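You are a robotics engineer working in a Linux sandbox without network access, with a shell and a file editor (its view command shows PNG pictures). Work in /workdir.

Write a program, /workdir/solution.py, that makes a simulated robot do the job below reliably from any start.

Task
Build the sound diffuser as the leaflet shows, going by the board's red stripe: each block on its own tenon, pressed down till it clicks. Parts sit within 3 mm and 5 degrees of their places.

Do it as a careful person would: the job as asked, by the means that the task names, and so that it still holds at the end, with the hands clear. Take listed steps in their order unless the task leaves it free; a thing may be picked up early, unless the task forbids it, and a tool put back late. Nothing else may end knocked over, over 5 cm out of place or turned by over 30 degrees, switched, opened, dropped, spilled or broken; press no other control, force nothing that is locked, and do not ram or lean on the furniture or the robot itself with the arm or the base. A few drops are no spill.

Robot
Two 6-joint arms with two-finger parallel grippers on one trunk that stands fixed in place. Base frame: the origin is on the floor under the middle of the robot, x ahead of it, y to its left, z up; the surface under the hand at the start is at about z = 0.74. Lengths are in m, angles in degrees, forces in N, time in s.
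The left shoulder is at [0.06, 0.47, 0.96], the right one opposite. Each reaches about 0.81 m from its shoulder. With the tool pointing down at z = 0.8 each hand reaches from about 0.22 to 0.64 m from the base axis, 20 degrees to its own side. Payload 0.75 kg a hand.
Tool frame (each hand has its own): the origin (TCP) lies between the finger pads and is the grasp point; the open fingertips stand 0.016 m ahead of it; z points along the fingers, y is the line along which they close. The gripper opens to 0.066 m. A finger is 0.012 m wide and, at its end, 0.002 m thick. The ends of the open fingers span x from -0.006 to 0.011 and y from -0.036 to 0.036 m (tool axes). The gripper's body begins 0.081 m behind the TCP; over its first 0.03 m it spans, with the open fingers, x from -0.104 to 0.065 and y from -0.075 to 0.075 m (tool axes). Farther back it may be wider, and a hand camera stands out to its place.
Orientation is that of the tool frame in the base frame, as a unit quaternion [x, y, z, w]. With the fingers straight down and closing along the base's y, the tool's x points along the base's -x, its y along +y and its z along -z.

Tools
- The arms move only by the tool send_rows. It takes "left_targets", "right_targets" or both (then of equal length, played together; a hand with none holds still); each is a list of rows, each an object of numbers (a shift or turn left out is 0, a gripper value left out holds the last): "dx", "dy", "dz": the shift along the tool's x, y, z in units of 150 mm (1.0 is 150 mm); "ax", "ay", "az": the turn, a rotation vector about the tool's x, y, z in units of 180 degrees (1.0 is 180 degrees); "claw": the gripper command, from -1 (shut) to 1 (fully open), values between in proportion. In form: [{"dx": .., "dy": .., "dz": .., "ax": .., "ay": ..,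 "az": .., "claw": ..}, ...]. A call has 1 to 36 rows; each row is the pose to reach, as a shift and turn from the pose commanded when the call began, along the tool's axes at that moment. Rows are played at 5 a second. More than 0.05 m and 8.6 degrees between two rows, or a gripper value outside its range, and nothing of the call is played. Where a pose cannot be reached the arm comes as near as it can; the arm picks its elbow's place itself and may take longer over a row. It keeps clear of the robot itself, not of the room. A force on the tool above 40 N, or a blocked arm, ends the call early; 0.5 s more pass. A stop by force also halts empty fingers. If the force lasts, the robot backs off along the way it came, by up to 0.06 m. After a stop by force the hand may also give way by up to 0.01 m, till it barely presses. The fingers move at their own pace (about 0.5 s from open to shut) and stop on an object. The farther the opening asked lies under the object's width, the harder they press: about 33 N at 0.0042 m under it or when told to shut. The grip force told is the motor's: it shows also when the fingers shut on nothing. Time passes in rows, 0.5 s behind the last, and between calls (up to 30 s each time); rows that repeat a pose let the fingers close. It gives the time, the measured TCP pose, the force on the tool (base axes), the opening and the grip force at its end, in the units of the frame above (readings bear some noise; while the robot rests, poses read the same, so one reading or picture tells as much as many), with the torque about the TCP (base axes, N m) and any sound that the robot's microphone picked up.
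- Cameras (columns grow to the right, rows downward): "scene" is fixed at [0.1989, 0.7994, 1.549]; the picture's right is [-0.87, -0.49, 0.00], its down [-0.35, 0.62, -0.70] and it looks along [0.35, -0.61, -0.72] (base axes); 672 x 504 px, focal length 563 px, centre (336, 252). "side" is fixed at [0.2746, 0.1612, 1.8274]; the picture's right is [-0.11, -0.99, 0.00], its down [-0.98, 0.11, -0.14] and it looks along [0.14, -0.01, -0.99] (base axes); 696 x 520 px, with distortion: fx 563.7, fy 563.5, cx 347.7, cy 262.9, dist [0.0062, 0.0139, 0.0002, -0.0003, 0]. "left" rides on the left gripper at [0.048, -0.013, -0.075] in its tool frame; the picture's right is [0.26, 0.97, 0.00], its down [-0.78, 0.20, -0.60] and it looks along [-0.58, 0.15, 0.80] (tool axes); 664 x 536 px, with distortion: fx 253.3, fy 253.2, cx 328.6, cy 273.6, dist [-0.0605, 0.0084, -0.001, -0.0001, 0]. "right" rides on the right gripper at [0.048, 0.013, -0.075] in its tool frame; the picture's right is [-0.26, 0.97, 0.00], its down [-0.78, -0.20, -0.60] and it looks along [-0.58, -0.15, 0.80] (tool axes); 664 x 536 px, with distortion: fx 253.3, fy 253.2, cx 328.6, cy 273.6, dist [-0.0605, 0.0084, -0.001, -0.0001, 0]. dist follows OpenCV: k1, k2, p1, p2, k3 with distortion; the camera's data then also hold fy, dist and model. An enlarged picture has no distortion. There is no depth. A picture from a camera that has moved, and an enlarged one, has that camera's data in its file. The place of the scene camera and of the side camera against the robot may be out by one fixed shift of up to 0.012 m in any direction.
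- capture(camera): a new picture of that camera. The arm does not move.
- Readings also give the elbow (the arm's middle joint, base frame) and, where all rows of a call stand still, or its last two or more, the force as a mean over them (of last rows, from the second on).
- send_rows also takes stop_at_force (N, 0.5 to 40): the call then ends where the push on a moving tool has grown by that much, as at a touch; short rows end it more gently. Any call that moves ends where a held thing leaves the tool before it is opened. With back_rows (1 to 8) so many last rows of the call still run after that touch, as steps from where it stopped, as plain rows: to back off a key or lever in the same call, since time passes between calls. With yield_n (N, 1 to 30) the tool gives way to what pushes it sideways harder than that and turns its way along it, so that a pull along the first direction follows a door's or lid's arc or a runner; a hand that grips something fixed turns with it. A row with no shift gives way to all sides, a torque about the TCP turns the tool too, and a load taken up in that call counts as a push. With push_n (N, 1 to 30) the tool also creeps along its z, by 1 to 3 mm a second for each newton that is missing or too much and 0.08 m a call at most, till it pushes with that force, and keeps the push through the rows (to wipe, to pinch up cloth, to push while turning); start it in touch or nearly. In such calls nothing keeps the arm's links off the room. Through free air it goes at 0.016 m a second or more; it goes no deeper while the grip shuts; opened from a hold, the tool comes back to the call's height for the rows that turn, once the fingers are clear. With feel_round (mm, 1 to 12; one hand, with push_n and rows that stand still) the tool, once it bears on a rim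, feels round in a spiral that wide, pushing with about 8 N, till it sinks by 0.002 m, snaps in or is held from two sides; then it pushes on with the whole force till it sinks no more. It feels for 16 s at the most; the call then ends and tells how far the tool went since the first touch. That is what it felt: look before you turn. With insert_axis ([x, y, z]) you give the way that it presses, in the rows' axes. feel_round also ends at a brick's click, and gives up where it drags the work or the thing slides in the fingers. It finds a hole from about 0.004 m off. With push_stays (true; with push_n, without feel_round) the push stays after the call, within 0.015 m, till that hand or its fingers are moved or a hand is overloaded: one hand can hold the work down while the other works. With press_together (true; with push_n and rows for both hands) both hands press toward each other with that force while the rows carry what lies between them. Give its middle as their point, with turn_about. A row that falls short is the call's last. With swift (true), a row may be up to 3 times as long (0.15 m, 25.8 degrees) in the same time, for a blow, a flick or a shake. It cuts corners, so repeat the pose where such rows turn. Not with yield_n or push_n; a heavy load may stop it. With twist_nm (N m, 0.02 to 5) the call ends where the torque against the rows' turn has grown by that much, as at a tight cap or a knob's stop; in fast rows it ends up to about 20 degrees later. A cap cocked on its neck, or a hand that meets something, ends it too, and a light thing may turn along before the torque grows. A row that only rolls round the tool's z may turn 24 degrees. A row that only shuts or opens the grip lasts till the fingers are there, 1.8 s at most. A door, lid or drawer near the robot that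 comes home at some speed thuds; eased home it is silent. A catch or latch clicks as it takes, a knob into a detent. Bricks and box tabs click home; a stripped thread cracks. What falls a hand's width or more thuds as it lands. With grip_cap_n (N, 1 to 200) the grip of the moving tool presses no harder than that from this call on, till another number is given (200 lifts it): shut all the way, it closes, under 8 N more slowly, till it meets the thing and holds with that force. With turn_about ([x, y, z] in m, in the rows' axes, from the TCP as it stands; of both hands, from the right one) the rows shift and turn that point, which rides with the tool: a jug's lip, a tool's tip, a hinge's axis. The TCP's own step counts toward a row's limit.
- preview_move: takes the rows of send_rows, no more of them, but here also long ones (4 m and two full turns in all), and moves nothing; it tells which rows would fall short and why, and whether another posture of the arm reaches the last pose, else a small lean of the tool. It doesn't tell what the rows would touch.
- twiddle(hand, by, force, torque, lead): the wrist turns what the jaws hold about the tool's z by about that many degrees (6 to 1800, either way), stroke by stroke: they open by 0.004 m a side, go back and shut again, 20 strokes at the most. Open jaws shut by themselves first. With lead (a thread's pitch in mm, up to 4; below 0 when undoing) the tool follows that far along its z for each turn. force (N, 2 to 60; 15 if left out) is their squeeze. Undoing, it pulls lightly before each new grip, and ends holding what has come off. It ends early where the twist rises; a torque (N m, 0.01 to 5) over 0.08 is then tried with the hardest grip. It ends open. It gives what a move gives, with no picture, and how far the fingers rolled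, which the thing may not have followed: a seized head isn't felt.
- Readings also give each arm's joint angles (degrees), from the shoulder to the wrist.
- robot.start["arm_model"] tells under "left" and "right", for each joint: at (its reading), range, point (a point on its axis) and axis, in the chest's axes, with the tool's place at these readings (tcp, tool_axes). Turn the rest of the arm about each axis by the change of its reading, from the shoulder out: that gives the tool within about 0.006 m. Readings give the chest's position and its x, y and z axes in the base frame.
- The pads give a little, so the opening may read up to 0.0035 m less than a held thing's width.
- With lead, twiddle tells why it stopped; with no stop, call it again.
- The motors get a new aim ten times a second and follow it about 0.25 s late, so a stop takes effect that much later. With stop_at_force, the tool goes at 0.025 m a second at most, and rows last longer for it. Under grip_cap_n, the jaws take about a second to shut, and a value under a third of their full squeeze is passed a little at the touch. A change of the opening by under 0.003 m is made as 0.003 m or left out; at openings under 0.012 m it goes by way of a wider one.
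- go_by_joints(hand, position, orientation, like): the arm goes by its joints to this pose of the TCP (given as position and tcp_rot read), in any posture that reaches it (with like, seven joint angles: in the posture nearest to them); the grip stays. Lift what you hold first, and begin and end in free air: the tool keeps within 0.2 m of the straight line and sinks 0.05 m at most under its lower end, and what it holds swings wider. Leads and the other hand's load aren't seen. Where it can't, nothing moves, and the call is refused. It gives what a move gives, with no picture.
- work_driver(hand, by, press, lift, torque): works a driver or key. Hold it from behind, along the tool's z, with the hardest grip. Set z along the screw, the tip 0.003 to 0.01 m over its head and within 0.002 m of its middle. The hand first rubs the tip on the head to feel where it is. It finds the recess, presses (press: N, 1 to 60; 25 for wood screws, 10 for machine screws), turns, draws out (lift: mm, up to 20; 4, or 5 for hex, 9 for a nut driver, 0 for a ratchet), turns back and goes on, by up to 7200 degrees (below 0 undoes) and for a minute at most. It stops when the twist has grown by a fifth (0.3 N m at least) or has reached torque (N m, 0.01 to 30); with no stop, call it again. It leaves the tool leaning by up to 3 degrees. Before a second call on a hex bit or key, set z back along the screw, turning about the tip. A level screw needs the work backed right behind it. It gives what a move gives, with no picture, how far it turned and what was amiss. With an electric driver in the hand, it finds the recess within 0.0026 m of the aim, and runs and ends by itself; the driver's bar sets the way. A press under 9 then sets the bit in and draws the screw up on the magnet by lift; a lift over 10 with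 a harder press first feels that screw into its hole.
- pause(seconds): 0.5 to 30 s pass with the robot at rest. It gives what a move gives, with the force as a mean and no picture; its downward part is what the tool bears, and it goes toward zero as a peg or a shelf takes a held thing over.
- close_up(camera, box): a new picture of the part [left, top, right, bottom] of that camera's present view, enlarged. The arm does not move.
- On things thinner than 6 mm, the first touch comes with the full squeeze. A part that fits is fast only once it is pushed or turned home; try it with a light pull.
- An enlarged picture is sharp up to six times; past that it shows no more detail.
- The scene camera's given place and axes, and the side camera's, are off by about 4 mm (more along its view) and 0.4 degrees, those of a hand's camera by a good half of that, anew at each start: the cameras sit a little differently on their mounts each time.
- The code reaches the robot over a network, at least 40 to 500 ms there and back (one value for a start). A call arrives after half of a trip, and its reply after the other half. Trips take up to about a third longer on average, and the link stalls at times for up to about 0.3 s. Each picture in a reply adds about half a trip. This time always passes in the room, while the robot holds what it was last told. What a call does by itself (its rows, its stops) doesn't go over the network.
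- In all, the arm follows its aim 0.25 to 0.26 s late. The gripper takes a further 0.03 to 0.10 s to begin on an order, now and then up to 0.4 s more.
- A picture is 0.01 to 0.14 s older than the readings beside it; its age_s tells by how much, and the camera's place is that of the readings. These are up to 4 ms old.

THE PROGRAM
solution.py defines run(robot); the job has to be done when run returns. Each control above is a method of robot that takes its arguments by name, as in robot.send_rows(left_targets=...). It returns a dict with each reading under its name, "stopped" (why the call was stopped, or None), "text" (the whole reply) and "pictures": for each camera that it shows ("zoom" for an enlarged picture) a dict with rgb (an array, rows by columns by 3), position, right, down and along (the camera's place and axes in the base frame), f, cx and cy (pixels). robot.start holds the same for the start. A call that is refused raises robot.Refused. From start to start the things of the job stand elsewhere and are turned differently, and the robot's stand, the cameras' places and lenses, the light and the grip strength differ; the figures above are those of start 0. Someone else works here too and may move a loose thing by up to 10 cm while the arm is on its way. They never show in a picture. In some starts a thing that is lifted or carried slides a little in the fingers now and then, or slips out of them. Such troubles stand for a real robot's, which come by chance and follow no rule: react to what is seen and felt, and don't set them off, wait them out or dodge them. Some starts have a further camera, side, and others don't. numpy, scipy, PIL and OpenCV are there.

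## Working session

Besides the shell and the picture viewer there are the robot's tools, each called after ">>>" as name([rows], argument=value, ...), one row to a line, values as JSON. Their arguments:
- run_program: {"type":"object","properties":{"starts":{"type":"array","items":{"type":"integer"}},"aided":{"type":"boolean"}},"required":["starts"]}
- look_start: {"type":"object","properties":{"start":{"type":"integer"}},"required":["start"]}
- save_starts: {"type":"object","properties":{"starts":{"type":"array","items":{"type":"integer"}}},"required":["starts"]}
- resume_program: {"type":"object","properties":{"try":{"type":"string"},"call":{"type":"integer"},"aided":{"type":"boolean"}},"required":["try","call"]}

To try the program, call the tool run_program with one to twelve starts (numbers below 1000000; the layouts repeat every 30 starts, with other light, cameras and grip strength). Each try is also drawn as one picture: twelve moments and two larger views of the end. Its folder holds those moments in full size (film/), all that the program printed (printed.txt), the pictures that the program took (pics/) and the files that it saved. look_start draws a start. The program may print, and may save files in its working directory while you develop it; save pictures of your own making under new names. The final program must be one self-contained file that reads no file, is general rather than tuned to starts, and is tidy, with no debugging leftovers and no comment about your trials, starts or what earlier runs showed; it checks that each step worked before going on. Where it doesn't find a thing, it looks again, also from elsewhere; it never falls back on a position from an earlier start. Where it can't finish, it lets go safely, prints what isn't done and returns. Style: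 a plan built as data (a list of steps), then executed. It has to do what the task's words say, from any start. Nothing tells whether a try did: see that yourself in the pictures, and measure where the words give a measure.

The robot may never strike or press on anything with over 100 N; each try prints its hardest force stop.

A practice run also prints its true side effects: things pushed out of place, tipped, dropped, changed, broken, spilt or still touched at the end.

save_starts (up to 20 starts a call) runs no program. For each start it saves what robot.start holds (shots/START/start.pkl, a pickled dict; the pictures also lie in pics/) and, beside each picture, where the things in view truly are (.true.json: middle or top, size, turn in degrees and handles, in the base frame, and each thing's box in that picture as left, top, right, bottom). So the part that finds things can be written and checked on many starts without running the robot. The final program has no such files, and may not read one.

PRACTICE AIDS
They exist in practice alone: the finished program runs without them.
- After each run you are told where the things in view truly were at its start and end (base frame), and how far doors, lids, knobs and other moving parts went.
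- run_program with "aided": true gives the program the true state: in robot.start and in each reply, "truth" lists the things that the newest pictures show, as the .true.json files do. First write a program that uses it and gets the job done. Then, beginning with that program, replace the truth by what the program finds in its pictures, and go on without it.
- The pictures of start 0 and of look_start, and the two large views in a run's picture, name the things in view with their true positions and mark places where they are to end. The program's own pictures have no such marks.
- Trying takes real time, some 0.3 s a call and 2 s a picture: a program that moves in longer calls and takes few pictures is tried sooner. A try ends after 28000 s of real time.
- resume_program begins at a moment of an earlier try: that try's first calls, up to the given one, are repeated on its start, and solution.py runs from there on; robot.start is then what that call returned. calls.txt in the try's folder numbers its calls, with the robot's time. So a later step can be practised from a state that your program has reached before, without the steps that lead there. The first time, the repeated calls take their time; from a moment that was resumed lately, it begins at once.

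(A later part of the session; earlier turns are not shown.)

```bash
cd /workdir && ls && wc -l src/* && cat build.sh && cat src/80_job.py
```

```text
__pycache__
build.sh
dev.py
devview.py
edit.py
ev.sh
exp.py
lib.py
mont.py
offline.py
old
pics
replay.py
runs
seatlog.sh
seats.py
shots
solution.py
src
start0
t1.py
t10.py
t11.py
t12.py
t13.py
t14.py
t15.py
t16.py
t17.py
t18.py
t19.py
t2.py
t20.py
t21.py
t22.py
t23.py
t24.py
t3.py
t4.py
t5.py
t6.py
t7.py
t8.py
t9.py
t_blocks.py
truth.py
view
   104 src/10_geometry.py
   228 src/20_arm.py
   177 src/30_things.py
   199 src/40_view.py
    81 src/50_board.py
    60 src/52_leaflet.py
   196 src/55_blocks.py
    82 src/60_ground.py
    84 src/62_strays.py
   243 src/65_planning.py
   177 src/70_bench.py
   484 src/80_job.py
  2115 total
#!/bin/sh
# build.sh [extra files]: sources + dev + extras -> solution.py ; lib.py = sources only
cd /workdir; cat src/*.py > lib.py; cat lib.py "$@" > solution.py; python3 -m py_compile solution.py


# ---------------------------------------------------------------- the steps of the job

CALIBRATION_VIEWS = [(0.28, 0, 10), (0.24, 75, 0), (0.24, -75, 0), (0.2, 0, 25), (0.3, 135, 0), (0.3, -135, 0), (0.36, 100, 0), (0.36, -100, 0)]
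FEELING_ROUND = np.array([(0, 0), (0, 0), (1.5, 0), (-1.5, 0), (0, 1.5), (0, -1.5), (3, 0), (-3, 0)]) * MM  # along the tool's x and y


class Job(Bench):
    def views_of_table(self, least_lean=0.0):
        """Yields pictures from the scene camera, then from the hands at one lookout after another."""
        yield View(self.robot.capture(camera="scene")["pictures"]["scene"])
        for point in sorted(LOOKOUTS, key=lambda point: norm(point - (0.6, 0.2, TABLE))):
            view = self.look_at(self.arms["left" if point[1] > 0 else "right"], point, 0.33, 0, least_lean)
            if view:
                yield view

    def study_leaflet(self):
        for view in self.views_of_table(15 * DEG):
            self.pattern = read_leaflet(view)
            if self.pattern:
                return
        raise Trouble("the leaflet's view from above cannot be read")

    def find_board(self):
        """Finds the board whose tenons and stripe lie as the leaflet shows."""
        board = self.board or Board(None, self.pattern)
        for view in self.views_of_table():
            pose, score = search_board(view, board)
            if score > 0.42:
                board.pose, self.board = pose, board
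                return
        raise Trouble("the board is nowhere to be seen")

    def calibrate_arms(self, *sides):
        """Learns where the arms truly are from their views of the board, and starts the map of the table anew."""
        sights, misfit = [], np.inf
        self.ground, self.blocks = Ground(), []
        for arm in (self.arms[side] for side in sides):
            own = 0
            for distance, turn, lean in CALIBRATION_VIEWS:
                view = self.look_at(arm, self.board.pose[:3, 3], distance, turn * DEG, lean * DEG) if own < 4 else None
                if view and view.eye[2] - BOARD_TOP > 0.65 * norm(view.eye - self.board.pose[:3, 3]):
                    found = fit_board(view, self.board, search_board(view, self.board)[0], spread(10, 10, 4, 4), reach=5)
                    if found.support > 0.5:
                        own += 1
                        sights.append((arm, arm.q, view.pose, found))
                        self.board.pose, misfit = calibrate(sights, level(found.pose, BOARD_TOP))
            if own < 2 or misfit > 2.5:
                raise Trouble(f"the {arm.side} camera's views of the board do not agree")
        self.calibrated = [self.arms[side] for side in sides]

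    def survey_round_board(self):
        x, y, _ = self.board.pose[:3, 3]
        for aside, ahead in ((0.13, x), (0.13, 0.31), (-0.13, 0.31), (-0.13, x - 0.05)):
            self.survey(np.array([ahead, y + aside, TABLE + 30 * MM]))

    def survey_table(self):
        for point in LOOKOUTS:
            self.survey(point)
        for point in LOOKOUTS:
            if self.missing():
                self.survey_askance(point)
        if self.missing():
            self.take_stock(self.board.pose[:3, 3])

    def check_board(self):
        """Looks at the whole board, wherever it has got to."""
        arm = self.arms["left"]
        for turn in (0, 75 * DEG, -75 * DEG):
            view = self.look_at(arm, apply(self.board.pose, (0, 0, 0.03)), 0.3, turn)
            if view and self.follow_board(view, wide=True):
                return self.note_blocks(view, self.board.pose[:3, 3], 0.24)
            self.find_board()
        raise Trouble("the board cannot be made out")

    def draw_board(self):
        """Slides the board, by a tenon or a fitted block, into the left arm's easy reach."""
        arm, board = self.arms["left"], self.board
        for _ in range(3):
            self.check_board()
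            shift = plan_drag(board, self.arms, self.relief(board))
            if shift is None:
                return
            cell, hold, opening = self.plan_pull(arm, shift)
            self.travel(arm, self.above(arm, board.pose @ hold, 50 * MM))
            arm.grip(opening)
            for height in (25 * MM, 18 * MM):
                found = self.follow_board(self.look(arm))
                if not found:
                    raise Trouble("the board is not where it was")
                arm.move(self.above(arm, found.pose @ hold, height, 5 * MM))
            arm.move(found.pose @ hold, stride=10 * MM, free=False)
            arm.grip(0)
            if abs(arm.width - 2 * board.part(cell).half[0]) > 4 * MM:
                raise Trouble("the fingers missed the board")
            gripped = inv(arm.pose) @ board.pose
            try:
                arm.move(frame(p=shift) @ found.pose @ hold, stride=12 * MM, free=False)
            finally:
                board.pose = level(arm.pose @ gripped, BOARD_TOP)
            arm.move(arm.pose, free=False)
            arm.grip(opening)
            arm.move(self.above(arm, arm.pose, 40 * MM))
        self.check_board()

    def plan_pull(self, arm, shift):
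        """(cell, tool pose in the board's axes, opening) for pulling the board along the shift."""
        board, options = self.board, []
        for cell in board.pattern:
            part, relief = board.part(cell), self.relief(cell)
            anchor = board.spot(cell, 2 * part.half[2] - (7 if cell in board.filled else -0.5) * MM)
            ahead, aside = board.pose[:3, :3] @ anchor @ np.array([shift, np.cross(shift, (0, 0, 1))]).T / norm(shift)
            for quarter, lean in itertools.product(QUARTERS, np.arange(0, 31, 10) * DEG):
                R = quarter[:3, :3] @ rot_y(np.pi - lean)
                M = board.pose @ frame(R, anchor - R @ PAD)
                effort = working_effort(arm, M) + working_effort(arm, frame(p=shift) @ M)
                if effort < np.inf:
                    opening, cost = elbow_room(relief, M, 2 * part.half[0])
                    options.append((effort + cost + 40 * abs(aside) - 20 * ahead, cell, inv(board.pose) @ M, opening))
        if not options or min(option[0] for option in options) == np.inf:
            raise Trouble("there is nothing on the board that the hand can pull it by")
        return min(options, key=lambda option: option[0])[1:]

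    def facing(self, arm, goal, least, margin=10 * MM):
        """The pose over the goal from which the fingers pass down a block's flanks, however these slant."""
        M, across = self.above(arm, goal, least, margin), goal[:3, 1]
        return frame(p=across * (across @ (goal - M)[:3, 3])) @ M

    def pick(self, block, grasp):
        """Takes the block up. Returns False, with nothing touched, if the grasp no longer suits how things lie."""
        arm, planned = grasp.arm, block.pose
        arm.tried.append(grasp.tool_at(planned))
        self.travel(arm, self.above(arm, grasp.tool_at(planned) @ frame(p=(0, 0, -45 * MM)), 25 * MM))
        arm.grip(FULL_OPENING)
        view = self.look(arm)
        self.note_blocks(view, block.at, 0.15)
        for height in (28 * MM, None):
            seen = refit(view, block, self.boxes(block), self.ground, trust=0.5)
            if block not in self.blocks or seen.merit < 0.3:
                self.blocks = [other for other in self.blocks if other is not block]
                raise Trouble(f"the {block.kind} block is not where it was")
            block.pose = at_rest(seen, self.ground.floor_at(seen.at))
            opening, _ = elbow_room(self.relief(block), grasp.tool_at(block.pose), grasp.width)
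            if not opening or norm(gap(block.pose, planned) / spread(12, 12, 10, 10)) > 1:
                return False
            goal = grasp.tool_at(seen.pose)
            if height:
                arm.move(self.facing(arm, goal, height), stride=25 * MM)
                view = self.look(arm)
        arm.grip(opening)
        if norm(gap(self.facing(arm, goal, 20 * MM, 0), arm.pose)[:2]) > (opening - grasp.width) / 4:
            arm.move(self.facing(arm, goal, 20 * MM, 0))
        arm.move(goal, stride=(12 if abs(goal[2, 1]) < 0.1 else 6) * MM, free=False)
        if arm.pose[2, 3] - goal[2, 3] > 2.5 * MM:
            arm.move(goal, free=False)
        if arm.pose[2, 3] - goal[2, 3] > 6 * MM:
            raise Trouble(f"the fingers did not get down round the {block.kind} block")
        middle = apply(inv(arm.pose), seen.at) * (1, 0, 1)
        arm.grip(0)
        if abs(arm.width - SIDE) > 3.5 * MM:
            arm.grip(opening)
            raise Trouble(f"the fingers did not close on the {block.kind} block's flanks")
        self.blocks.remove(block)
        arm.held = Block(block.kind, frame(grasp.hold[:3, :3], middle), block.ends_known, merit=0.0)
        arm.move(self.above(arm, arm.pose, 40 * MM, 5 * MM), stride=15 * MM, free=False)
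        return True

    def gauge(self, arm, view):
        """Measures how the block sits in the fingers, and returns its box in the base frame.

        The pose that was measured before is kept unless another one suits the picture clearly better.
        """
        if arm.width < SIDE - 6 * MM:
            raise Trouble(f"the {arm.held.kind} block has slipped out of the fingers")
        held, edges, view = arm.held, BLOCK_EDGES[arm.held.kind], view.between_fingers(arm.mount)
        others = [Box(inv(arm.pose) @ box.pose, box.half) for box in self.boxes() if norm(box.pose[:3, 3] - arm.pose[:3, 3]) < 0.15]
        as_before = fit(view, edges, held.pose, spread(0.3, 0.3, 0.2, 0.2), others, reach=2, faint=0.1).support if held.merit else 0
        doubt = np.array([3 * MM, 1 * MM, 3 * MM, 0.7 * DEG, 2 * DEG, 0.7 * DEG])
        best = None
        for x, z, turn in itertools.product((0, -4 * MM, 4 * MM), (0, 4 * MM, 8 * MM), (0, -7 * DEG, 7 * DEG)):
            found = fit(view, edges, nudged(held.pose, np.array([x, 0, z, 0, turn, 0])), doubt, others, reach=6, faint=0.1)
            if best is None or found.support > best.support + 0.03:
                best = found
            if max(best.support, as_before) > min(0.8, (held.merit or 1) - 0.1):
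                break
        if max(best.support, as_before) < 0.35:
            raise Trouble(f"the {held.kind} block cannot be made out in the fingers")
        if best.support > as_before + 0.1:
            held.pose, held.merit = best.pose, best.support
        return held.placed(arm.pose @ held.pose).box()

    def let_go(self, arm, opening, pose):
        arm.grip(opening)
        block, arm.held = arm.held.placed(pose), None
        return block

    def put_down(self, arm, pose):
        self.travel(arm, raised(pose @ inv(arm.held.pose), 25 * MM))
        self.gauge(arm, self.look(arm))
        goal = pose @ inv(arm.held.pose)
        opening, _ = elbow_room(self.relief(), goal, SIDE)
        if not opening or arm.links.effort(goal) == np.inf:
            raise Trouble(f"the {arm.held.kind} block has shifted in the fingers")
        arm.move(raised(goal, 10 * MM))
        arm.move(raised(goal, -4 * MM), stride=5 * MM, free=False)
        if arm.pose[2, 3] - goal[2, 3] > 7 * MM:
            raise Trouble(f"the {arm.held.kind} block came down on something")
        self.blocks.append(self.let_go(arm, opening, pose))
        arm.move(self.above(arm, goal, 30 * MM), stride=15 * MM, free=False)

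    def peer_at_ends(self, block):
        """Looks at a lying block from the side, for the end that has the socket."""
        for sign, turn in itertools.product((1, -1), (0, 90 * DEG, -90 * DEG)):
            for arm in self.nearest_arms(block.at):
                axis = block.pose[:3, 2] * (1, 1, 0)
                point = block.at + 0.11 * sign * axis * np.sign(axis @ (arm.links.shoulder - block.at))
                M = arm.outlook(point, 0.19, wrap(bearing(axis) + np.pi / 2 - arm.heading(point), np.pi) + turn)
                if M is not None and lean_of(M) < 30 * DEG and block in self.blocks and not block.ends_known:
                    self.travel(arm, self.above(arm, M, 0))
                    self.note_blocks(self.look(arm), block.at, 0.1)

    def best_grasp(self, blocks, cell):
        """(cost, block, grasp) for taking one of the blocks straight to the cell."""
        arm, options = self.arms["left"], [(np.inf, None, None)]
        for block in (block for block in blocks if block.upright):
            relief = self.relief(block, cell)
            for grasp in grasps_on(block, arm, relief, FITTING_LEAN)[:8]:
                cost = grasp.cost + plan_fitting(arm, grasp.hold, self.board, cell, relief)[0] + 2 * (block.at[0] - 0.6)
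                options.append((cost, block, grasp))
        return min(options, key=lambda option: option[0])

    def fetch(self, cell):
        """Ends with a block for the cell held upright in the left hand."""
        kind = self.board.pattern[cell]
        for patience in range(5, 21, 2):
            blocks = [block for block in self.blocks if block.kind == kind]
            if not blocks:
                raise Trouble(f"no {kind} block is in sight")
            cost, block, grasp = self.best_grasp(blocks, cell)
            if cost > patience and self.bring_nearer(blocks):
                continue
            if cost < np.inf:
                if self.pick(block, grasp):
                    return
            elif not (self.make_room(blocks) or self.dislodge(blocks)):
                break
        raise Trouble(f"no {kind} block can be brought within reach")

    def bring_nearer(self, blocks):
        """Ferries, turns or stands up one of the blocks, if there is a way to."""
        for block in sorted(blocks, key=lambda block: block.at[0]):
            if not block.ends_known and abs(block.pose[2, 2]) < 0.7:
                self.peer_at_ends(block)
            move = plan_move(block, self.arms, self.relief(block)) if block in self.blocks else None
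            if move:
                self.carry(block, *move)
                return True
        return False

    def carry(self, block, grasp, pose):
        if self.pick(block, grasp):
            self.put_down(grasp.arm, pose)

    def make_room(self, blocks):
        """Takes away a block that stands close to one of these."""
        others = [other for other in self.blocks if other not in blocks]
        pairs = sorted(itertools.product(others, blocks), key=lambda pair: norm(pair[0].at - pair[1].at))
        return any(self.bring_nearer([other]) for other, block in pairs if norm(other.at - block.at) < 0.12)

    def dislodge(self, blocks):
        """Carries one of the blocks into the open as it lies, or else pushes it there."""
        for block in (block for block in blocks if block in self.blocks):
            move = plan_clearing(block, self.arms, self.relief(block))
            if move and norm(move[1][:3, 3] - block.at) > 30 * MM:
                self.carry(block, *move)
                return True
            shove = plan_shove(block, self.arms, self.relief(block), self.relief())
            if shove:
                arm, start, shift = shove
                arm.tried.append(start)
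                self.travel(arm, self.above(arm, start, 25 * MM))
                arm.grip(0)
                self.blocks.remove(block)
                arm.move(start, shift @ start, stride=7 * MM, free=False)
                arm.move(self.above(arm, arm.pose, 50 * MM), stride=15 * MM, free=False)
                self.check_board()
                self.take_stock(apply(shift, block.at))
                return True
        return False

    def clear_board(self):
        """Takes away the loose blocks that have fallen on the board."""
        for _ in range(5):
            strays = [block for block in self.blocks if self.board.bears(block)]
            if not strays:
                return
            if not (self.bring_nearer(strays) or self.dislodge(strays)):
                break
        raise Trouble("a block that has fallen on the board cannot be taken off")

    def sight_seat(self, arm, cell, quarter):
        """From one picture: the tool's pose with the block seated, and the nudge that its foot needs to get there."""
        view = self.look(arm)
        found = self.follow_board(view, [self.gauge(arm, view)])
        if not found:
            raise Trouble("the board is not where it was")
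        seat = found.pose @ inv(self.board.pose) @ self.board.seat(cell).pose @ quarter
        foot = frame(p=(0, 0, -arm.held.height / 2))
        return seat @ inv(arm.held.pose), gap(seat @ foot, arm.pose @ arm.held.pose @ foot)

    def line_up(self, arm, cell, quarter, height, free):
        """Brings the block's foot to about this height over its seat; returns the tool's pose at the seat."""
        trim = np.zeros(3)
        for attempt in range(6):
            goal, miss = self.sight_seat(arm, cell, quarter)
            if norm(miss[:2]) < 3 * MM and norm(miss[3:]) < 2 * DEG and -miss[2] < height + 11 * MM:
                return goal
            trim[:2] += 0.5 * np.clip(miss[:2], -4 * MM, 4 * MM) * (attempt > 1)
            arm.move(raised(frame(p=trim) @ goal, height), stride=10 * MM, free=free)
        raise Trouble("the block cannot be lined up with its tenon")

    def sinks(self, arm, goal, edge):
        """Lowers the block's foot past the edge, helping it down a chamfer, and tells whether it went by."""
        arm.move(raised(goal, edge - 5 * MM), stride=3 * MM, free=False)
        heights = [np.inf, np.inf, arm.pose[2, 3] - goal[2, 3]]
        while edge - 3.5 * MM < heights[-1] < heights[-3] - 0.4 * MM:
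            arm.bear_down(9)
            heights.append(arm.pose[2, 3] - goal[2, 3])
        return heights[-1] < edge - 3.5 * MM

    def pass_edge(self, arm, cell, quarter, edge, free):
        """Takes the block down past an edge of this height, feeling round for the way if it lands on it."""
        trim = np.zeros(3)
        for x, y in FEELING_ROUND:
            goal = self.line_up(arm, cell, quarter, edge + 10 * MM, free)
            target = nudged(goal, np.r_[goal[:2, :2] @ (x, y), np.zeros(4)])
            arm.move(raised(frame(p=trim) @ target, edge + 4 * MM), stride=4 * MM, free=free)
            trim[:2] += 0.4 * gap(target, arm.pose)[:2]
            if self.sinks(arm, frame(p=trim) @ target, edge):
                return goal
            arm.move(raised(goal, edge + 12 * MM), stride=10 * MM, free=False)
        raise Trouble("the block does not go down into its place")

    def seat_block(self, cell):
        """Lowers the held block between its neighbours onto the cell's tenon and lets go."""
        arm, edges = self.arms["left"], edges_round(self.board, cell)
        _, quarter, opening = plan_fitting(arm, arm.held.pose, self.board, cell, self.relief(cell))
        if quarter is None:
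            raise Trouble("the cell is out of reach with this grasp")
        arm.tried.append(self.board.seat(cell).pose @ quarter @ inv(arm.held.pose))
        self.travel(arm, raised(arm.tried[-1], edges[0] + 22 * MM))
        arm.clicked = False
        for edge in edges:
            goal = self.pass_edge(arm, cell, quarter, edge, edge == edges[0])
        arm.move(goal, stride=3 * MM, free=False)
        _, miss = self.sight_seat(arm, cell, quarter)
        if not arm.clicked and (-miss[2] > 5.5 * MM or norm(miss[:2]) > 4 * MM):
            raise Trouble("the block has not gone onto its tenon")
        self.let_go(arm, min(opening, SIDE + 16 * MM), goal @ arm.held.pose)
        self.board.filled.add(cell)
        arm.move(raised(goal, 30 * MM), stride=12 * MM, free=False)

    def press_home(self, cell):
        """Presses the seated block straight down with the shut fingertips till it clicks."""
        arm, block = self.arms["left"], self.board.seat(cell)
        top = apply(block.pose, (0, 0, block.height / 2 + MM))
        touch = tool_down(top, bearing(-arm.pose[:3, 0])) @ frame(p=-TIP)
        if arm.links.effort(raised(touch, 20 * MM)) == np.inf:
            raise Trouble("the cell is too far off to be pressed")
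        if norm(gap(touch, arm.pose)[:2]) > 20 * MM:
            self.travel(arm, raised(touch, 25 * MM))
        arm.move(raised(touch, 12 * MM))
        arm.grip(0)
        if arm.width > 5 * MM:
            raise Trouble("the fingers closed on the block instead of over it")
        arm.move(raised(touch, -3 * MM), stride=6 * MM, free=False)
        for force in range(8, 25, 4):
            arm.bear_down(force)
            if arm.clicked or arm.force[2] > 31:
                break
        arm.move(raised(touch, 30 * MM), stride=20 * MM, free=False)
        arm.grip(FULL_OPENING)
        if not arm.clicked:
            raise Trouble("the block did not click")

    def fit_block(self, cell):
        if cell not in self.board.filled:
            self.fetch(cell)
            self.seat_block(cell)
        self.press_home(cell)
        for arm in self.arms.values():
            arm.tried.clear()

    def inspect(self):
        """Checks that each cell shows the top of a block of its colour, at that block's height."""
        unchecked = set(self.board.pattern)
        for turn in (0, 90 * DEG, -90 * DEG):
            view = self.look_at(self.arms["left"], apply(self.board.pose, (0, 0, 0.04)), 0.28, turn)
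            if view and self.follow_board(view, wide=True):
                for cell in list(unchecked):
                    top = top_points(self.board.seat(cell))
                    top = top[view.sees(top) & ~hidden(view.eye, top, self.boxes(cell), -0.5 * MM)]
                    if len(top) > 4 and sample(view.likeness(self.board.pattern[cell]), view.pixels(top)).mean() > 0.35:
                        unchecked.remove(cell)
            if not unchecked:
                return
        raise Trouble(f"the cells {sorted(unchecked)} do not look as the leaflet shows")

    def free_hands(self):
        """Lifts the hands off whatever they touch and puts down what they hold."""
        for arm in (arm for arm in self.arms.values() if arm not in self.parked):
            if arm.held and arm.width < SIDE - 6 * MM:
                arm.held = None
            if not arm.held and arm.opening < arm.width - 5 * MM:
                arm.grip(min(arm.width + 12 * MM, FULL_OPENING))
            arm.move(self.above(arm, arm.pose, 30 * MM), stride=15 * MM, free=False)
            if arm.held:
                self.gauge(arm, self.look(arm))
                block = arm.held.placed(arm.pose @ arm.held.pose)
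                move = plan_move(block, self.arms, self.relief(), Grasp(arm, arm.held.pose))
                if not move:
                    raise Trouble("there is no room to put the block down")
                self.put_down(arm, move[1])

    def recover(self):
        """Frees the hands after a trouble and looks at what has changed."""
        places = [arm.pose[:3, 3] for arm in self.arms.values() if arm not in self.parked]
        self.free_hands()
        if self.calibrated:
            self.check_board()
            if len(self.calibrated) == len(self.arms) and places:
                self.take_stock(places[0])
                self.clear_board()
            if self.board.filled != set(self.board.pattern):
                self.draw_board()

    def rest(self):
        for arm in self.arms.values():
            self.park(arm)


# ---------------------------------------------------------------- the plan

PREPARATION = [
    ("read the leaflet", Job.study_leaflet),
    ("find the board", Job.find_board),
    ("calibrate the left arm", Job.calibrate_arms, "left"),
    ("look round the board", Job.survey_round_board),
    ("draw the board into reach", Job.draw_board),
    ("calibrate both arms", Job.calibrate_arms, "left", "right"),
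    ("find the blocks", Job.survey_table),
]
CLOSING = [("put down what is held", Job.free_hands), ("take the hands clear", Job.rest)]


def assembly(pattern):
    """One step for each block, lowest kind first, as the leaflet orders them."""
    cells = [cell for kind in HEIGHTS for cell in CELLS if pattern.get(cell) == kind]
    steps = [(f"fit the {pattern[c]} block in row {c[0] + 1}, column {c[1] + 1}", Job.fit_block, c) for c in cells]
    return steps + [("check the finished diffuser", Job.inspect)]


def execute(job, plan, attempts=8):
    """Carries out the steps in order and returns those that are not done."""
    for index, (name, step, *arguments) in enumerate(plan):
        for attempt in range(attempts):
            try:
                if attempt:
                    job.recover()
                step(job, *arguments)
                break
            except (Trouble, job.robot.Refused) as trouble:
                print(f"{name}: {trouble}")
        else:
            return plan[index:]
    return []


def run(robot):
    job = Job(robot)
    undone = execute(job, PREPARATION) or execute(job, assembly(job.pattern))
    undone += execute(job, CLOSING)
    print("Not done: " + "; ".join(step[0] for step in undone) if undone else "All blocks are fitted and have clicked.")
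```

```bash
cd /workdir && cat src/70_bench.py src/65_planning.py
```

```text
# ---------------------------------------------------------------- looking and moving about

LOOKOUTS = [np.array([x, y, TABLE + 30 * MM]) for y in (0.58, 0.33, 0.08, -0.17) for x in (0.30, 0.47, 0.62)]


def upper_hull(values):
    """The indices at which a string drawn tight over the values touches them."""
    hull = []
    for i, value in enumerate(values):
        while len(hull) > 1 and (values[hull[-1]] - values[hull[-2]]) * (i - hull[-2]) <= (value - values[hull[-2]]) * (hull[-1] - hull[-2]) + 1e-9:
            hull.pop()
        hull.append(i)
    return hull


class Bench:
    """What the robot knows of the table, with the looks and moves that all steps share."""

    def __init__(self, robot):
        self.robot = robot
        self.arms = {side: Arm(robot, side) for side in ("left", "right")}
        self.calibrated, self.parked = [], []
        self.ground, self.blocks = Ground(), []
        self.pattern = self.board = None

    def boxes(self, *but):
        """All known things but these blocks, cells or the whole board."""
        boxes = [block.box() for block in self.blocks if block not in but]
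        if self.board and self.board not in but:
            boxes += [self.board.slab(), *(self.board.part(cell) for cell in self.board.pattern if cell not in but)]
        return boxes

    def relief(self, *but):
        return Relief(self.ground.heights, self.boxes(*but))

    def travel(self, arm, goal):
        """Takes the hand to the goal, over whatever stands on the way."""
        for other in self.arms.values():
            if other is not arm:
                self.park(other)
        if arm in self.parked:
            self.parked.remove(arm)
        self.cross(arm, goal)

    def cross(self, arm, goal):
        way = np.array([arm.pose, *(arm.links.pose(q + arm.offsets) for q in arm.route([goal], 10 * MM))])
        points = apply_each(way, hand_points(arm.width, arm.held))
        rise = np.maximum(self.relief().rise(points, 17.5 * MM).max(1) + 20 * MM, 0)
        if rise[0] > 8 * MM:
            arm.move(raised(way[0], rise[0]), stride=25 * MM)
        arm.move(*(raised(way[i], rise[i]) for i in upper_hull(rise)[1:]))
        if rise[-1] > 3 * MM:
            arm.move(goal, stride=20 * MM)

    def park(self, arm):
        if arm not in self.parked:
            self.cross(arm, tool_down(arm.links.shoulder + (0.24, 0, 0.04), 0))
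            self.parked.append(arm)

    def above(self, arm, M, least, margin=10 * MM):
        """The pose raised by at least so much, and as far as the hand needs to be clear of everything."""
        rise = self.relief().rise(apply(M, hand_points(arm.opening, arm.held)), margin).max()
        return raised(M, max(least, rise + 10 * MM))

    def look(self, arm):
        reply = self.robot.capture(camera=arm.side)
        picture = reply["pictures"][arm.side]
        arm.listen(reply)
        arm.sharpen(camera_pose(picture) @ inv(arm.mount_as_told), 0.15 * DEG)
        fingers = [apply(arm.pose, finger_corners(arm.width, sign)) for sign in (-1, 1)]
        view = View(picture, arm.pose @ arm.mount, fingers, arm.table_tones)
        arm.table_tones.append(view.table)
        return view

    def look_at(self, arm, point, distance, turn=0.0, least_lean=0.0):
        """A picture of the point from the arm's camera, or None where the arm cannot get one."""
        M = arm.outlook(point, distance, turn, least_lean)
        if M is None:
            return None
        if arm.opening < FULL_OPENING and not arm.held:
            self.travel(arm, self.above(arm, arm.pose, 0))
            arm.grip(FULL_OPENING)
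        self.travel(arm, self.above(arm, M, 0, 17.5 * MM))
        return self.look(arm)

    def nearest_arms(self, point):
        return sorted(self.calibrated, key=lambda arm: norm(point - arm.links.shoulder))

    def follow_board(self, view, others=(), wide=False):
        """The board as the picture shows it near where it was, or None; wide searches the whole table."""
        others = [*others, *self.boxes(self.board)]
        reach = np.clip(3 * MM * view.f / (view.eye[2] - BOARD_TOP), 3, 6)
        guesses = [search_board(view, self.board)[0]] if wide else []
        guesses += [nudged(self.board.pose, np.r_[x, y, 0, 0, 0, 0] * 4 * MM) for x in (0, -1, 1) for y in (0, -1, 1)]
        best = None
        for guess in guesses:
            found = fit_board(view, self.board, guess, spread(4, 2, 0.7, 1.5), others, reach)
            if found.seen > 150 and found.support > (best.support if best else 0.45):
                best = found
            if best and best.support > 0.7:
                break
        if best:
            self.board.pose = level(best.pose, BOARD_TOP)
        return best

    def note_blocks(self, view, centre, radius):
        """Brings the list of loose blocks, and the map of the table, up to date from a picture."""
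        doubted = []
        for block in sorted(self.blocks, key=lambda block: norm(block.at - view.eye)):
            others = self.boxes(block, *doubted)
            if norm((block.at - centre)[:2]) < radius and plain_to_see(view, block, others):
                seen = refit(view, block, others, self.ground)
                block.merit = (block.merit + seen.merit) / 2
                if seen.merit > 0.4:
                    block.pose = seen.pose
                else:
                    doubted.append(block)
        for new in find_blocks(view, centre, radius, self.boxes(*doubted), self.ground):
            rivals = [old for old in doubted if clash(view, old, new)]
            self.blocks = [block for block in self.blocks if block not in rivals] + [new]
            for old in rivals:
                doubted.remove(old)
                R = nearest_turn(new.pose[:3, :3], old.pose[:3, :3])
                if old.kind == new.kind and abs(R[:, 2] @ new.pose[:3, 2]) > 0.9 and norm(old.at - new.at) < 15 * MM:
                    old.pose, old.merit, self.blocks[-1] = frame(R, new.at), new.merit, old
        self.blocks = [block for block in self.blocks if block not in doubted or block.merit > 0.3]
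        for block in self.blocks:
            if block not in doubted and norm((block.at - centre)[:2]) < radius:
                settle_ends(view, block, self.boxes(block))
            block.pose = at_rest(block, self.ground.floor_at(block.at))
        self.ground.note(view, self.boxes())

    def survey(self, point, turns=(0,)):
        for arm, turn in itertools.product(self.nearest_arms(point), turns):
            view = self.look_at(arm, point, 0.3, turn)
            if view:
                return self.note_blocks(view, point, 0.24)

    def survey_askance(self, point):
        """Looks with the hand rolled, so that the fingers hide other spots."""
        self.survey(point, (80 * DEG, -80 * DEG, 0))

    def missing(self):
        """The kinds of which fewer loose blocks are known than the board still needs."""
        needed = [kind for cell, kind in self.board.pattern.items() if cell not in self.board.filled]
        return [kind for kind in HEIGHTS if sum(block.kind == kind for block in self.blocks) < needed.count(kind)]

    def scrutinise(self, point, follow=True):
        """Looks at a place from three sides for missing blocks, which may lie askew or half hidden."""
        point, views = np.array([*np.clip(point[:2], *WORKSPACE), TABLE + 60 * MM]), []
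        for arm, turn in itertools.product(self.nearest_arms(point), (0, 80 * DEG, -80 * DEG)):
            view = self.look_at(arm, point, 0.3, turn) if len(views) < 3 and self.missing() else None
            if view:
                views.append(view)
                self.note_blocks(view, point, 0.24)
        for kind in self.missing() if len(views) > 1 else []:
            stray, worth = find_stray(views, kind, point, 0.18, self.boxes(), self.ground)
            if stray.merit > 0.6 and worth > 0.05:
                for view in views:
                    settle_ends(view, stray, self.boxes())
                self.blocks.append(stray)
            elif follow and worth > 0.2:
                self.scrutinise(stray.at, False)

    def take_stock(self, near):
        """Looks round, first near the point, till every block that is still needed is accounted for."""
        near = np.array([*np.clip(near[:2], *WORKSPACE), TABLE + 30 * MM])
        lookouts = sorted(LOOKOUTS, key=lambda point: norm(point - near))
        likely = [near, self.board.pose[:3, 3]]
        rounds = [(self.survey, [near]), (self.scrutinise, likely), (self.survey_askance, lookouts), (self.scrutinise, lookouts)]
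        for look, points in rounds:
            for point in points:
                look(point)
                if not self.missing():
                    return


# ---------------------------------------------------------------- planning grasps

PAD = np.array([3, 0, 8]) * MM  # the middle of the finger pads, in tool axes
TIP = np.array([4, 0, 16]) * MM  # the middle of the shut fingertips
QUARTERS = np.array([frame(rot_z(k * np.pi / 2)) for k in range(4)])
FITTING_LEAN = 21 * DEG  # the most that the tool leans while it fits a block
EASY_REACH = 0.49  # from the left shoulder, for fitting
SIGHTING_REACH = 0.76  # from the right shoulder, for seeing the board well
CRAMPED = 9  # the cost of room from which a grasp is no longer planned


@dataclass
class Grasp:
    arm: Arm
    hold: np.ndarray  # the block's pose in tool axes once the fingers are shut
    skew: float = 0.0  # how far the shutting fingers turn the block about the vertical
    cost: float = 0.0

    @property
    def width(self):
        return SIDE * (np.cos(self.skew) + abs(np.sin(self.skew)))

    def tool_at(self, pose):
        return nudged(pose, np.r_[np.zeros(5), self.skew]) @ inv(self.hold)

    def slant(self, face):
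        """The cost of the tool's lean when the block is put down on this face."""
        lean = np.arccos(np.clip(self.hold[2, :3] @ face, -1, 1))
        return (lean / (25 * DEG)) ** 2 + 10 * ramp(lean, 45 * DEG, 60 * DEG) if lean < 62 * DEG else np.inf


def lean_of(M):
    return np.arccos(np.clip(-M[..., 2, 2], -1, 1))


def working_effort(arm, M, headroom=70 * MM):
    """The effort of working at a pose, which the hand comes down to from above; more if it was tried in vain."""
    repeats = sum((norm(M[..., :3, 3] - T[:3, 3]) < 20 * MM) & ((M * T)[..., :3, :3].sum((-2, -1)) > 2.85) for T in arm.tried)
    return np.maximum(arm.links.effort(M), 0.5 * arm.links.effort(raised(M, headroom))) + (lean_of(M) / (25 * DEG)) ** 2 + 3 * repeats


def crowding(relief, body):
    """The cost of bringing these points of the hand's body so near to things."""
    return CRAMPED * ramp(relief.rise(body, 15 * MM).max(-1), -24 * MM, -5 * MM) ** 2


def rough_costs(arm, poses, relief, headroom=70 * MM):
    """For each in a stack of tool poses, the effort and roughly the crowding."""
    costs = working_effort(arm, poses, headroom)
    costs[costs < np.inf] += 2 * crowding(relief, apply_each(poses[costs < np.inf], BODY_SKETCH))
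    return costs


def elbow_room(relief, M, width):
    """The opening, and the cost of the room that is left round the hand, for a thing of this width at the pose."""
    body = apply(M, BODY_POINTS)
    if relief.rise(body, 7.5 * MM).max() < 0:
        for play, margin, dip, cost in ((15, 12.5, 0, 0), (11, 10, 1, 0.3), (8, 7.5, 1, 0.8), (6, 5, 1, 2), (5, 2.5, 1, 4), (4, 0, 1, 8), (3, 0, 4, CRAMPED)):
            opening = min(width + 2 * play * MM, FULL_OPENING)
            if relief.rise(apply(M, finger_points(opening)), margin * MM).max() < dip * MM:
                return opening, cost + crowding(relief, body)
    return None, np.inf


def holds_on(block, leans, aside=0.0, shallower=0.0):
    """The block's poses in tool axes for grasps from above on two opposite flanks."""
    holds, half = [], block.box().half
    for y in (*np.eye(3)[:2], *-np.eye(3)[:2]):
        x = np.cross(block.pose[2, :3], y)
        if norm(x) < 0.65:
            continue
        R = np.stack([x / norm(x), y, np.cross(x / norm(x), y)], 1)
        top = 1 / np.max(abs(R[:, 2]) / half)
        on_end = abs(R[2, 2]) > 0.7
        anchor = R[:, 0] * aside - R[:, 2] * (top - min((7 if on_end else 12) * MM, 2 * top - 19 * MM) + shallower)
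        for along, lean in itertools.product([0] if on_end else [0, half[2] - 12 * MM], leans):
            S = R @ rot_y(-lean)
            holds.append(inv(frame(S, anchor + (0, 0, along) - S @ PAD)))
    return np.array(holds).reshape(-1, 4, 4)


def grasps_on(block, arm, relief, most_lean, face=None, tightest=CRAMPED):
    """The grasps that the arm can reach and has room for, the best first; face is the one to put it down on."""
    leans = np.arange(-60, 61, 5) * DEG
    if abs(block.pose[2, 2]) > 0.95:
        manners = [(skew * DEG, 0, 0, 0.5 * bool(skew) + (skew / 20) ** 2 + 8 * (abs(skew) > 20)) for skew in range(-30, 31, 10)]
    else:
        manners = [(0, 0, 0, 0), (0, 0, 5 * MM, 1.5)]
    grasps = []
    for skew, aside, shallower, cost in manners + [(0, -7 * MM, 0, 5), (0, 7 * MM, 0, 5)]:
        holds = holds_on(block, leans[abs(leans) < most_lean], aside, shallower)
        poses = nudged(block.pose, np.r_[np.zeros(5), skew]) @ np.linalg.inv(holds)
        grasps += [Grasp(arm, hold, skew, cost + effort) for hold, effort in zip(holds, working_effort(arm, poses)) if effort < np.inf]
    roomy = []
    for grasp in sorted(grasps, key=lambda grasp: grasp.cost):
        cost = elbow_room(relief, grasp.tool_at(block.pose), grasp.width)[1] if face is None or grasp.slant(face) < np.inf else np.inf
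        if cost < tightest:
            grasp.cost += cost
            roomy.append(grasp)
        if len(roomy) == 40:
            break
    return sorted(roomy, key=lambda grasp: grasp.cost)


def edges_round(board, cell):
    """The heights of all that a block's foot might land on as it comes down on the cell, the highest first."""
    around = {c: HEIGHTS[board.pattern[c]] for c in board.filled if np.abs(np.subtract(c, cell)).max() == 1}
    beside = [height for c, height in around.items() if c[0] == cell[0] or c[1] == cell[1]]
    return sorted({TENON_HEIGHT, max(around.values(), default=TENON_HEIGHT), *beside}, reverse=True)


def plan_fitting(arm, hold, board, cell, relief):
    """(cost, quarter turn, opening to let go with) for setting a block that is held like this on the cell.

    It favours poses in which the camera sees the block's flank, and much of the board beside it.
    """
    seat, eye = board.seat(cell), arm.mount[:3, 3]
    flank = abs(apply(inv(hold), eye)[:2]).max() - SIDE / 2
    blindness = (seat.height / (50 * MM) * max(25 * MM - flank, 0) / (8 * MM)) ** 2
    poses = seat.pose @ QUARTERS @ inv(hold)
    marks = np.array([part.pose[:3, 3] for part in board.parts()])
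    options = [(np.inf, None, None)]
    for M, quarter, effort in zip(poses, QUARTERS, working_effort(arm, poses, edges_round(board, cell)[0] + 25 * MM)):
        if effort < np.inf:
            x, y, z = (apply(inv(raised(M, 20 * MM)), marks) - eye).T
            aside = abs(y + eye[1]) > SIDE
            landmarks = np.sum((x < z * np.tan(10 * DEG)) & (x > -z * np.tan(np.where(aside, 25, 10) * DEG)))
            opening, cost = elbow_room(relief, M, SIDE)
            options.append((effort + 0.3 * cost + blindness + 4 / (1 + landmarks), quarter, opening))
    return min(options, key=lambda option: option[0])


def free_spots(relief, margin):
    """Points on the bare table with nothing within the margin."""
    spots = level_grid(TABLE, 20 * MM).reshape(-1, 3)
    return spots[relief.rise(spots, margin) < MM]


def next_grasp_costs(block, poses, arms, relief):
    """For a block put down in each of the poses, the cost of the grasp that would come next."""
    sample_block = block.placed(poses[0])
    if sample_block.pose[2, 2] < -0.9:
        holds, arms = holds_on(sample_block, np.array([-45, 45]) * DEG), arms.values()
    elif sample_block.upright:
        holds, arms = holds_on(sample_block, np.arange(0, FITTING_LEAN, 5 * DEG)), [arms["left"]]
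    else:
        holds, arms = holds_on(sample_block, np.array([-40, 40]) * DEG), arms.values()
        holds = holds[holds[:, 2, 2] < 0]
    tools = poses[:, None] @ np.linalg.inv(holds)
    return np.min([rough_costs(arm, tools, relief).min(1) for arm in arms], axis=0)


def put_downs(block, grasps, face, arms, relief):
    """Yields (grasp, pose) for putting the block on the bare table on this face, the best first."""
    grasps = sorted((grasp for grasp in grasps if grasp.slant(face) < np.inf), key=lambda grasp: grasp.cost + grasp.slant(face))[:12]
    if not grasps:
        return
    across = np.roll(abs(face), 1)
    flat, rise = np.array([across, np.cross(-face, across), -face]), abs(face) @ block.box().half
    size = norm(block.box().half * (1 - abs(face)))
    for margin in (size + 40 * MM, size + 25 * MM, size + 10 * MM):
        spots = free_spots(relief, margin)
        yaws = np.arange(0, 360, 15) * DEG
        poses = np.array([frame(rot_z(yaw) @ flat, spot + (0, 0, rise)) for spot in spots[:: 1 + len(spots) // 300] for yaw in yaws])
        if len(poses) == 0:
            continue
        onward = next_grasp_costs(block, poses, arms, relief) + 5 * norm(poses[:, :3, 3] - block.at)
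        poses, onward = poses[onward < 20], onward[onward < 20]
        costs = np.array([grasp.cost + rough_costs(grasp.arm, poses @ inv(grasp.hold), relief, 40 * MM) + onward for grasp in grasps])
        for index in np.argsort(costs, axis=None)[:600]:
            i, j = np.unravel_index(index, costs.shape)
            if costs[i, j] < np.inf and elbow_room(relief, poses[j] @ inv(grasps[i].hold), SIDE)[1] < 3:
                yield grasps[i], poses[j]


SOCKET_DOWN = [np.array([0.0, 0, -1])]
FLANK_DOWN = [*np.eye(3)[:2], *-np.eye(3)[:2]]


def plan_move(block, arms, relief, held=None, faces=SOCKET_DOWN + FLANK_DOWN):
    """(grasp, pose) that brings the block nearer to standing upright where the left arm can take it, or None.

    held is the grasp to keep, if the block is in a hand already.
    """
    for face in sorted(faces, key=lambda face: (face[2], block.pose[2, :3] @ face)):
        if face[2] and not (block.ends_known or block.upright):
            continue
        grasps = [held] if held else [grasp for arm in arms.values() for grasp in grasps_on(block, arm, relief, 61 * DEG, face)]
        for grasp, pose in itertools.islice(put_downs(block, grasps, face, arms, relief), 0, 60, 6):
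            there = block.placed(pose)
            if there.upright and grasps_on(there, arms["left"], relief, FITTING_LEAN):
                return grasp, pose
            if not there.upright and plan_move(Block(block.kind, pose, 1.0), arms, relief, faces=SOCKET_DOWN):
                return grasp, pose
    return None


def plan_clearing(block, arms, relief):
    """(grasp, pose) that takes the block to open ground on the face that it lies on, or None."""
    face = -nearest_turn(np.eye(3), block.pose[:3, :3])[2]
    grasps = [grasp for arm in arms.values() for grasp in grasps_on(block, arm, relief, 61 * DEG, face, np.inf)]
    return next(put_downs(block, grasps, face, arms, relief), None)


def plan_shove(block, arms, relief, relief_with_block):
    """(arm, tool pose, shift) for pushing a block with the shut fingertips to where it can be grasped, or None."""
    hand, core = np.vstack([finger_points(0), BODY_POINTS]), apply(block.pose, CORNERS * (block.box().half - 4 * MM))
    turns = [rot_z(yaw) @ rot_y(np.pi - lean) for yaw in np.arange(0, 360, 30) * DEG for lean in np.array([0, 20, 40]) * DEG]
    target, options = top_points(block).mean(0) - (0, 0, 10 * MM), [(np.inf, None)]
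    for yaw, length in itertools.product(np.arange(0, 360, 30) * DEG, np.array([25, 50, 90]) * MM):
        way = np.linspace(0, 1, 8)[:, None, None] * rot_z(yaw)[:, 0]
        behind = 0.1 * (1 - entry(target - 0.1 * way[-1, 0], target, block.box())) + 14 * MM
        starts = np.array([frame(R, target - behind * way[-1, 0] - R @ TIP) for R in turns])
        points, shift = apply_each(starts, hand), frame(p=way[-1, 0] * (length + 8 * MM))
        clear = relief_with_block.rise(points, 2.5 * MM).max(1) < 0
        clear &= relief.rise(points + way[:, None] * (length + 8 * MM), 2.5 * MM).max((0, 2)) < 0
        if clear.any():
            rubbing = np.clip(relief.rise(core + way * length, 0) / (10 * MM), 0, 3).sum(1)
            there = block.placed(frame(p=way[-1, 0] * length) @ block.pose)
            cost = min([15, *(grasp.cost for arm in arms.values() for grasp in grasps_on(there, arm, relief, 21 * DEG))])
            cost += 0.5 * np.maximum(rubbing - rubbing[0], 0).sum() + 20 * length
            for arm, start in itertools.product(arms.values(), starts[clear]):
                options.append((cost + working_effort(arm, start) + working_effort(arm, shift @ start), (arm, start, shift)))
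    return min(options, key=lambda option: option[0])[1]


def plan_drag(board, arms, relief):
    """The shift along the table that brings the board within the left arm's easy reach and the right one's sight."""
    outline = np.array([(-1, -1, -1), (1, -1, -1), (1, 1, -1), (-1, 1, -1)]) * board.slab().half
    outline = apply(board.slab().pose, np.linspace(outline, np.roll(outline, -1, 0), 12).reshape(-1, 3)) + (0, 0, 3 * MM)
    cells = apply(board.pose, [board.spot(cell) for cell in board.pattern if cell not in board.filled])
    shifts = level_grid(0, 10 * MM, np.array([[-0.3, -0.2], [0.1, 0.2]])).reshape(-1, 3)
    swept = outline + shifts[:, None, None] * np.linspace(0, 1, 13)[:, None, None]
    rubbing = np.clip(relief.rise(swept, 0) / (10 * MM), 0, 3).sum(2)
    touching = ((relief.rise(swept[:, -1], 12.5 * MM) > 0) | (swept[:, -1, :, 0] < WORKSPACE[0, 0] + 22 * MM)).sum(1)
    stretch = norm((cells + shifts[:, None] - arms["left"].links.shoulder)[..., :2]).max(1) - EASY_REACH
    distance = norm((board.pose[:3, 3] + shifts - arms["right"].links.shoulder)[:, :2]) - SIGHTING_REACH
    excess = np.maximum([stretch / (10 * MM), distance / (15 * MM) * (not board.filled)], 0)
    costs = (excess**2).sum(0) + 3 * np.maximum(rubbing - rubbing[:, :1], 0).sum(1) + 4 * touching + 3 * norm(shifts)
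    gain = costs[np.argmin(norm(shifts))] - costs.min()
    return shifts[np.argmin(costs)] if gain > (25 if board.filled else 4) else None
```

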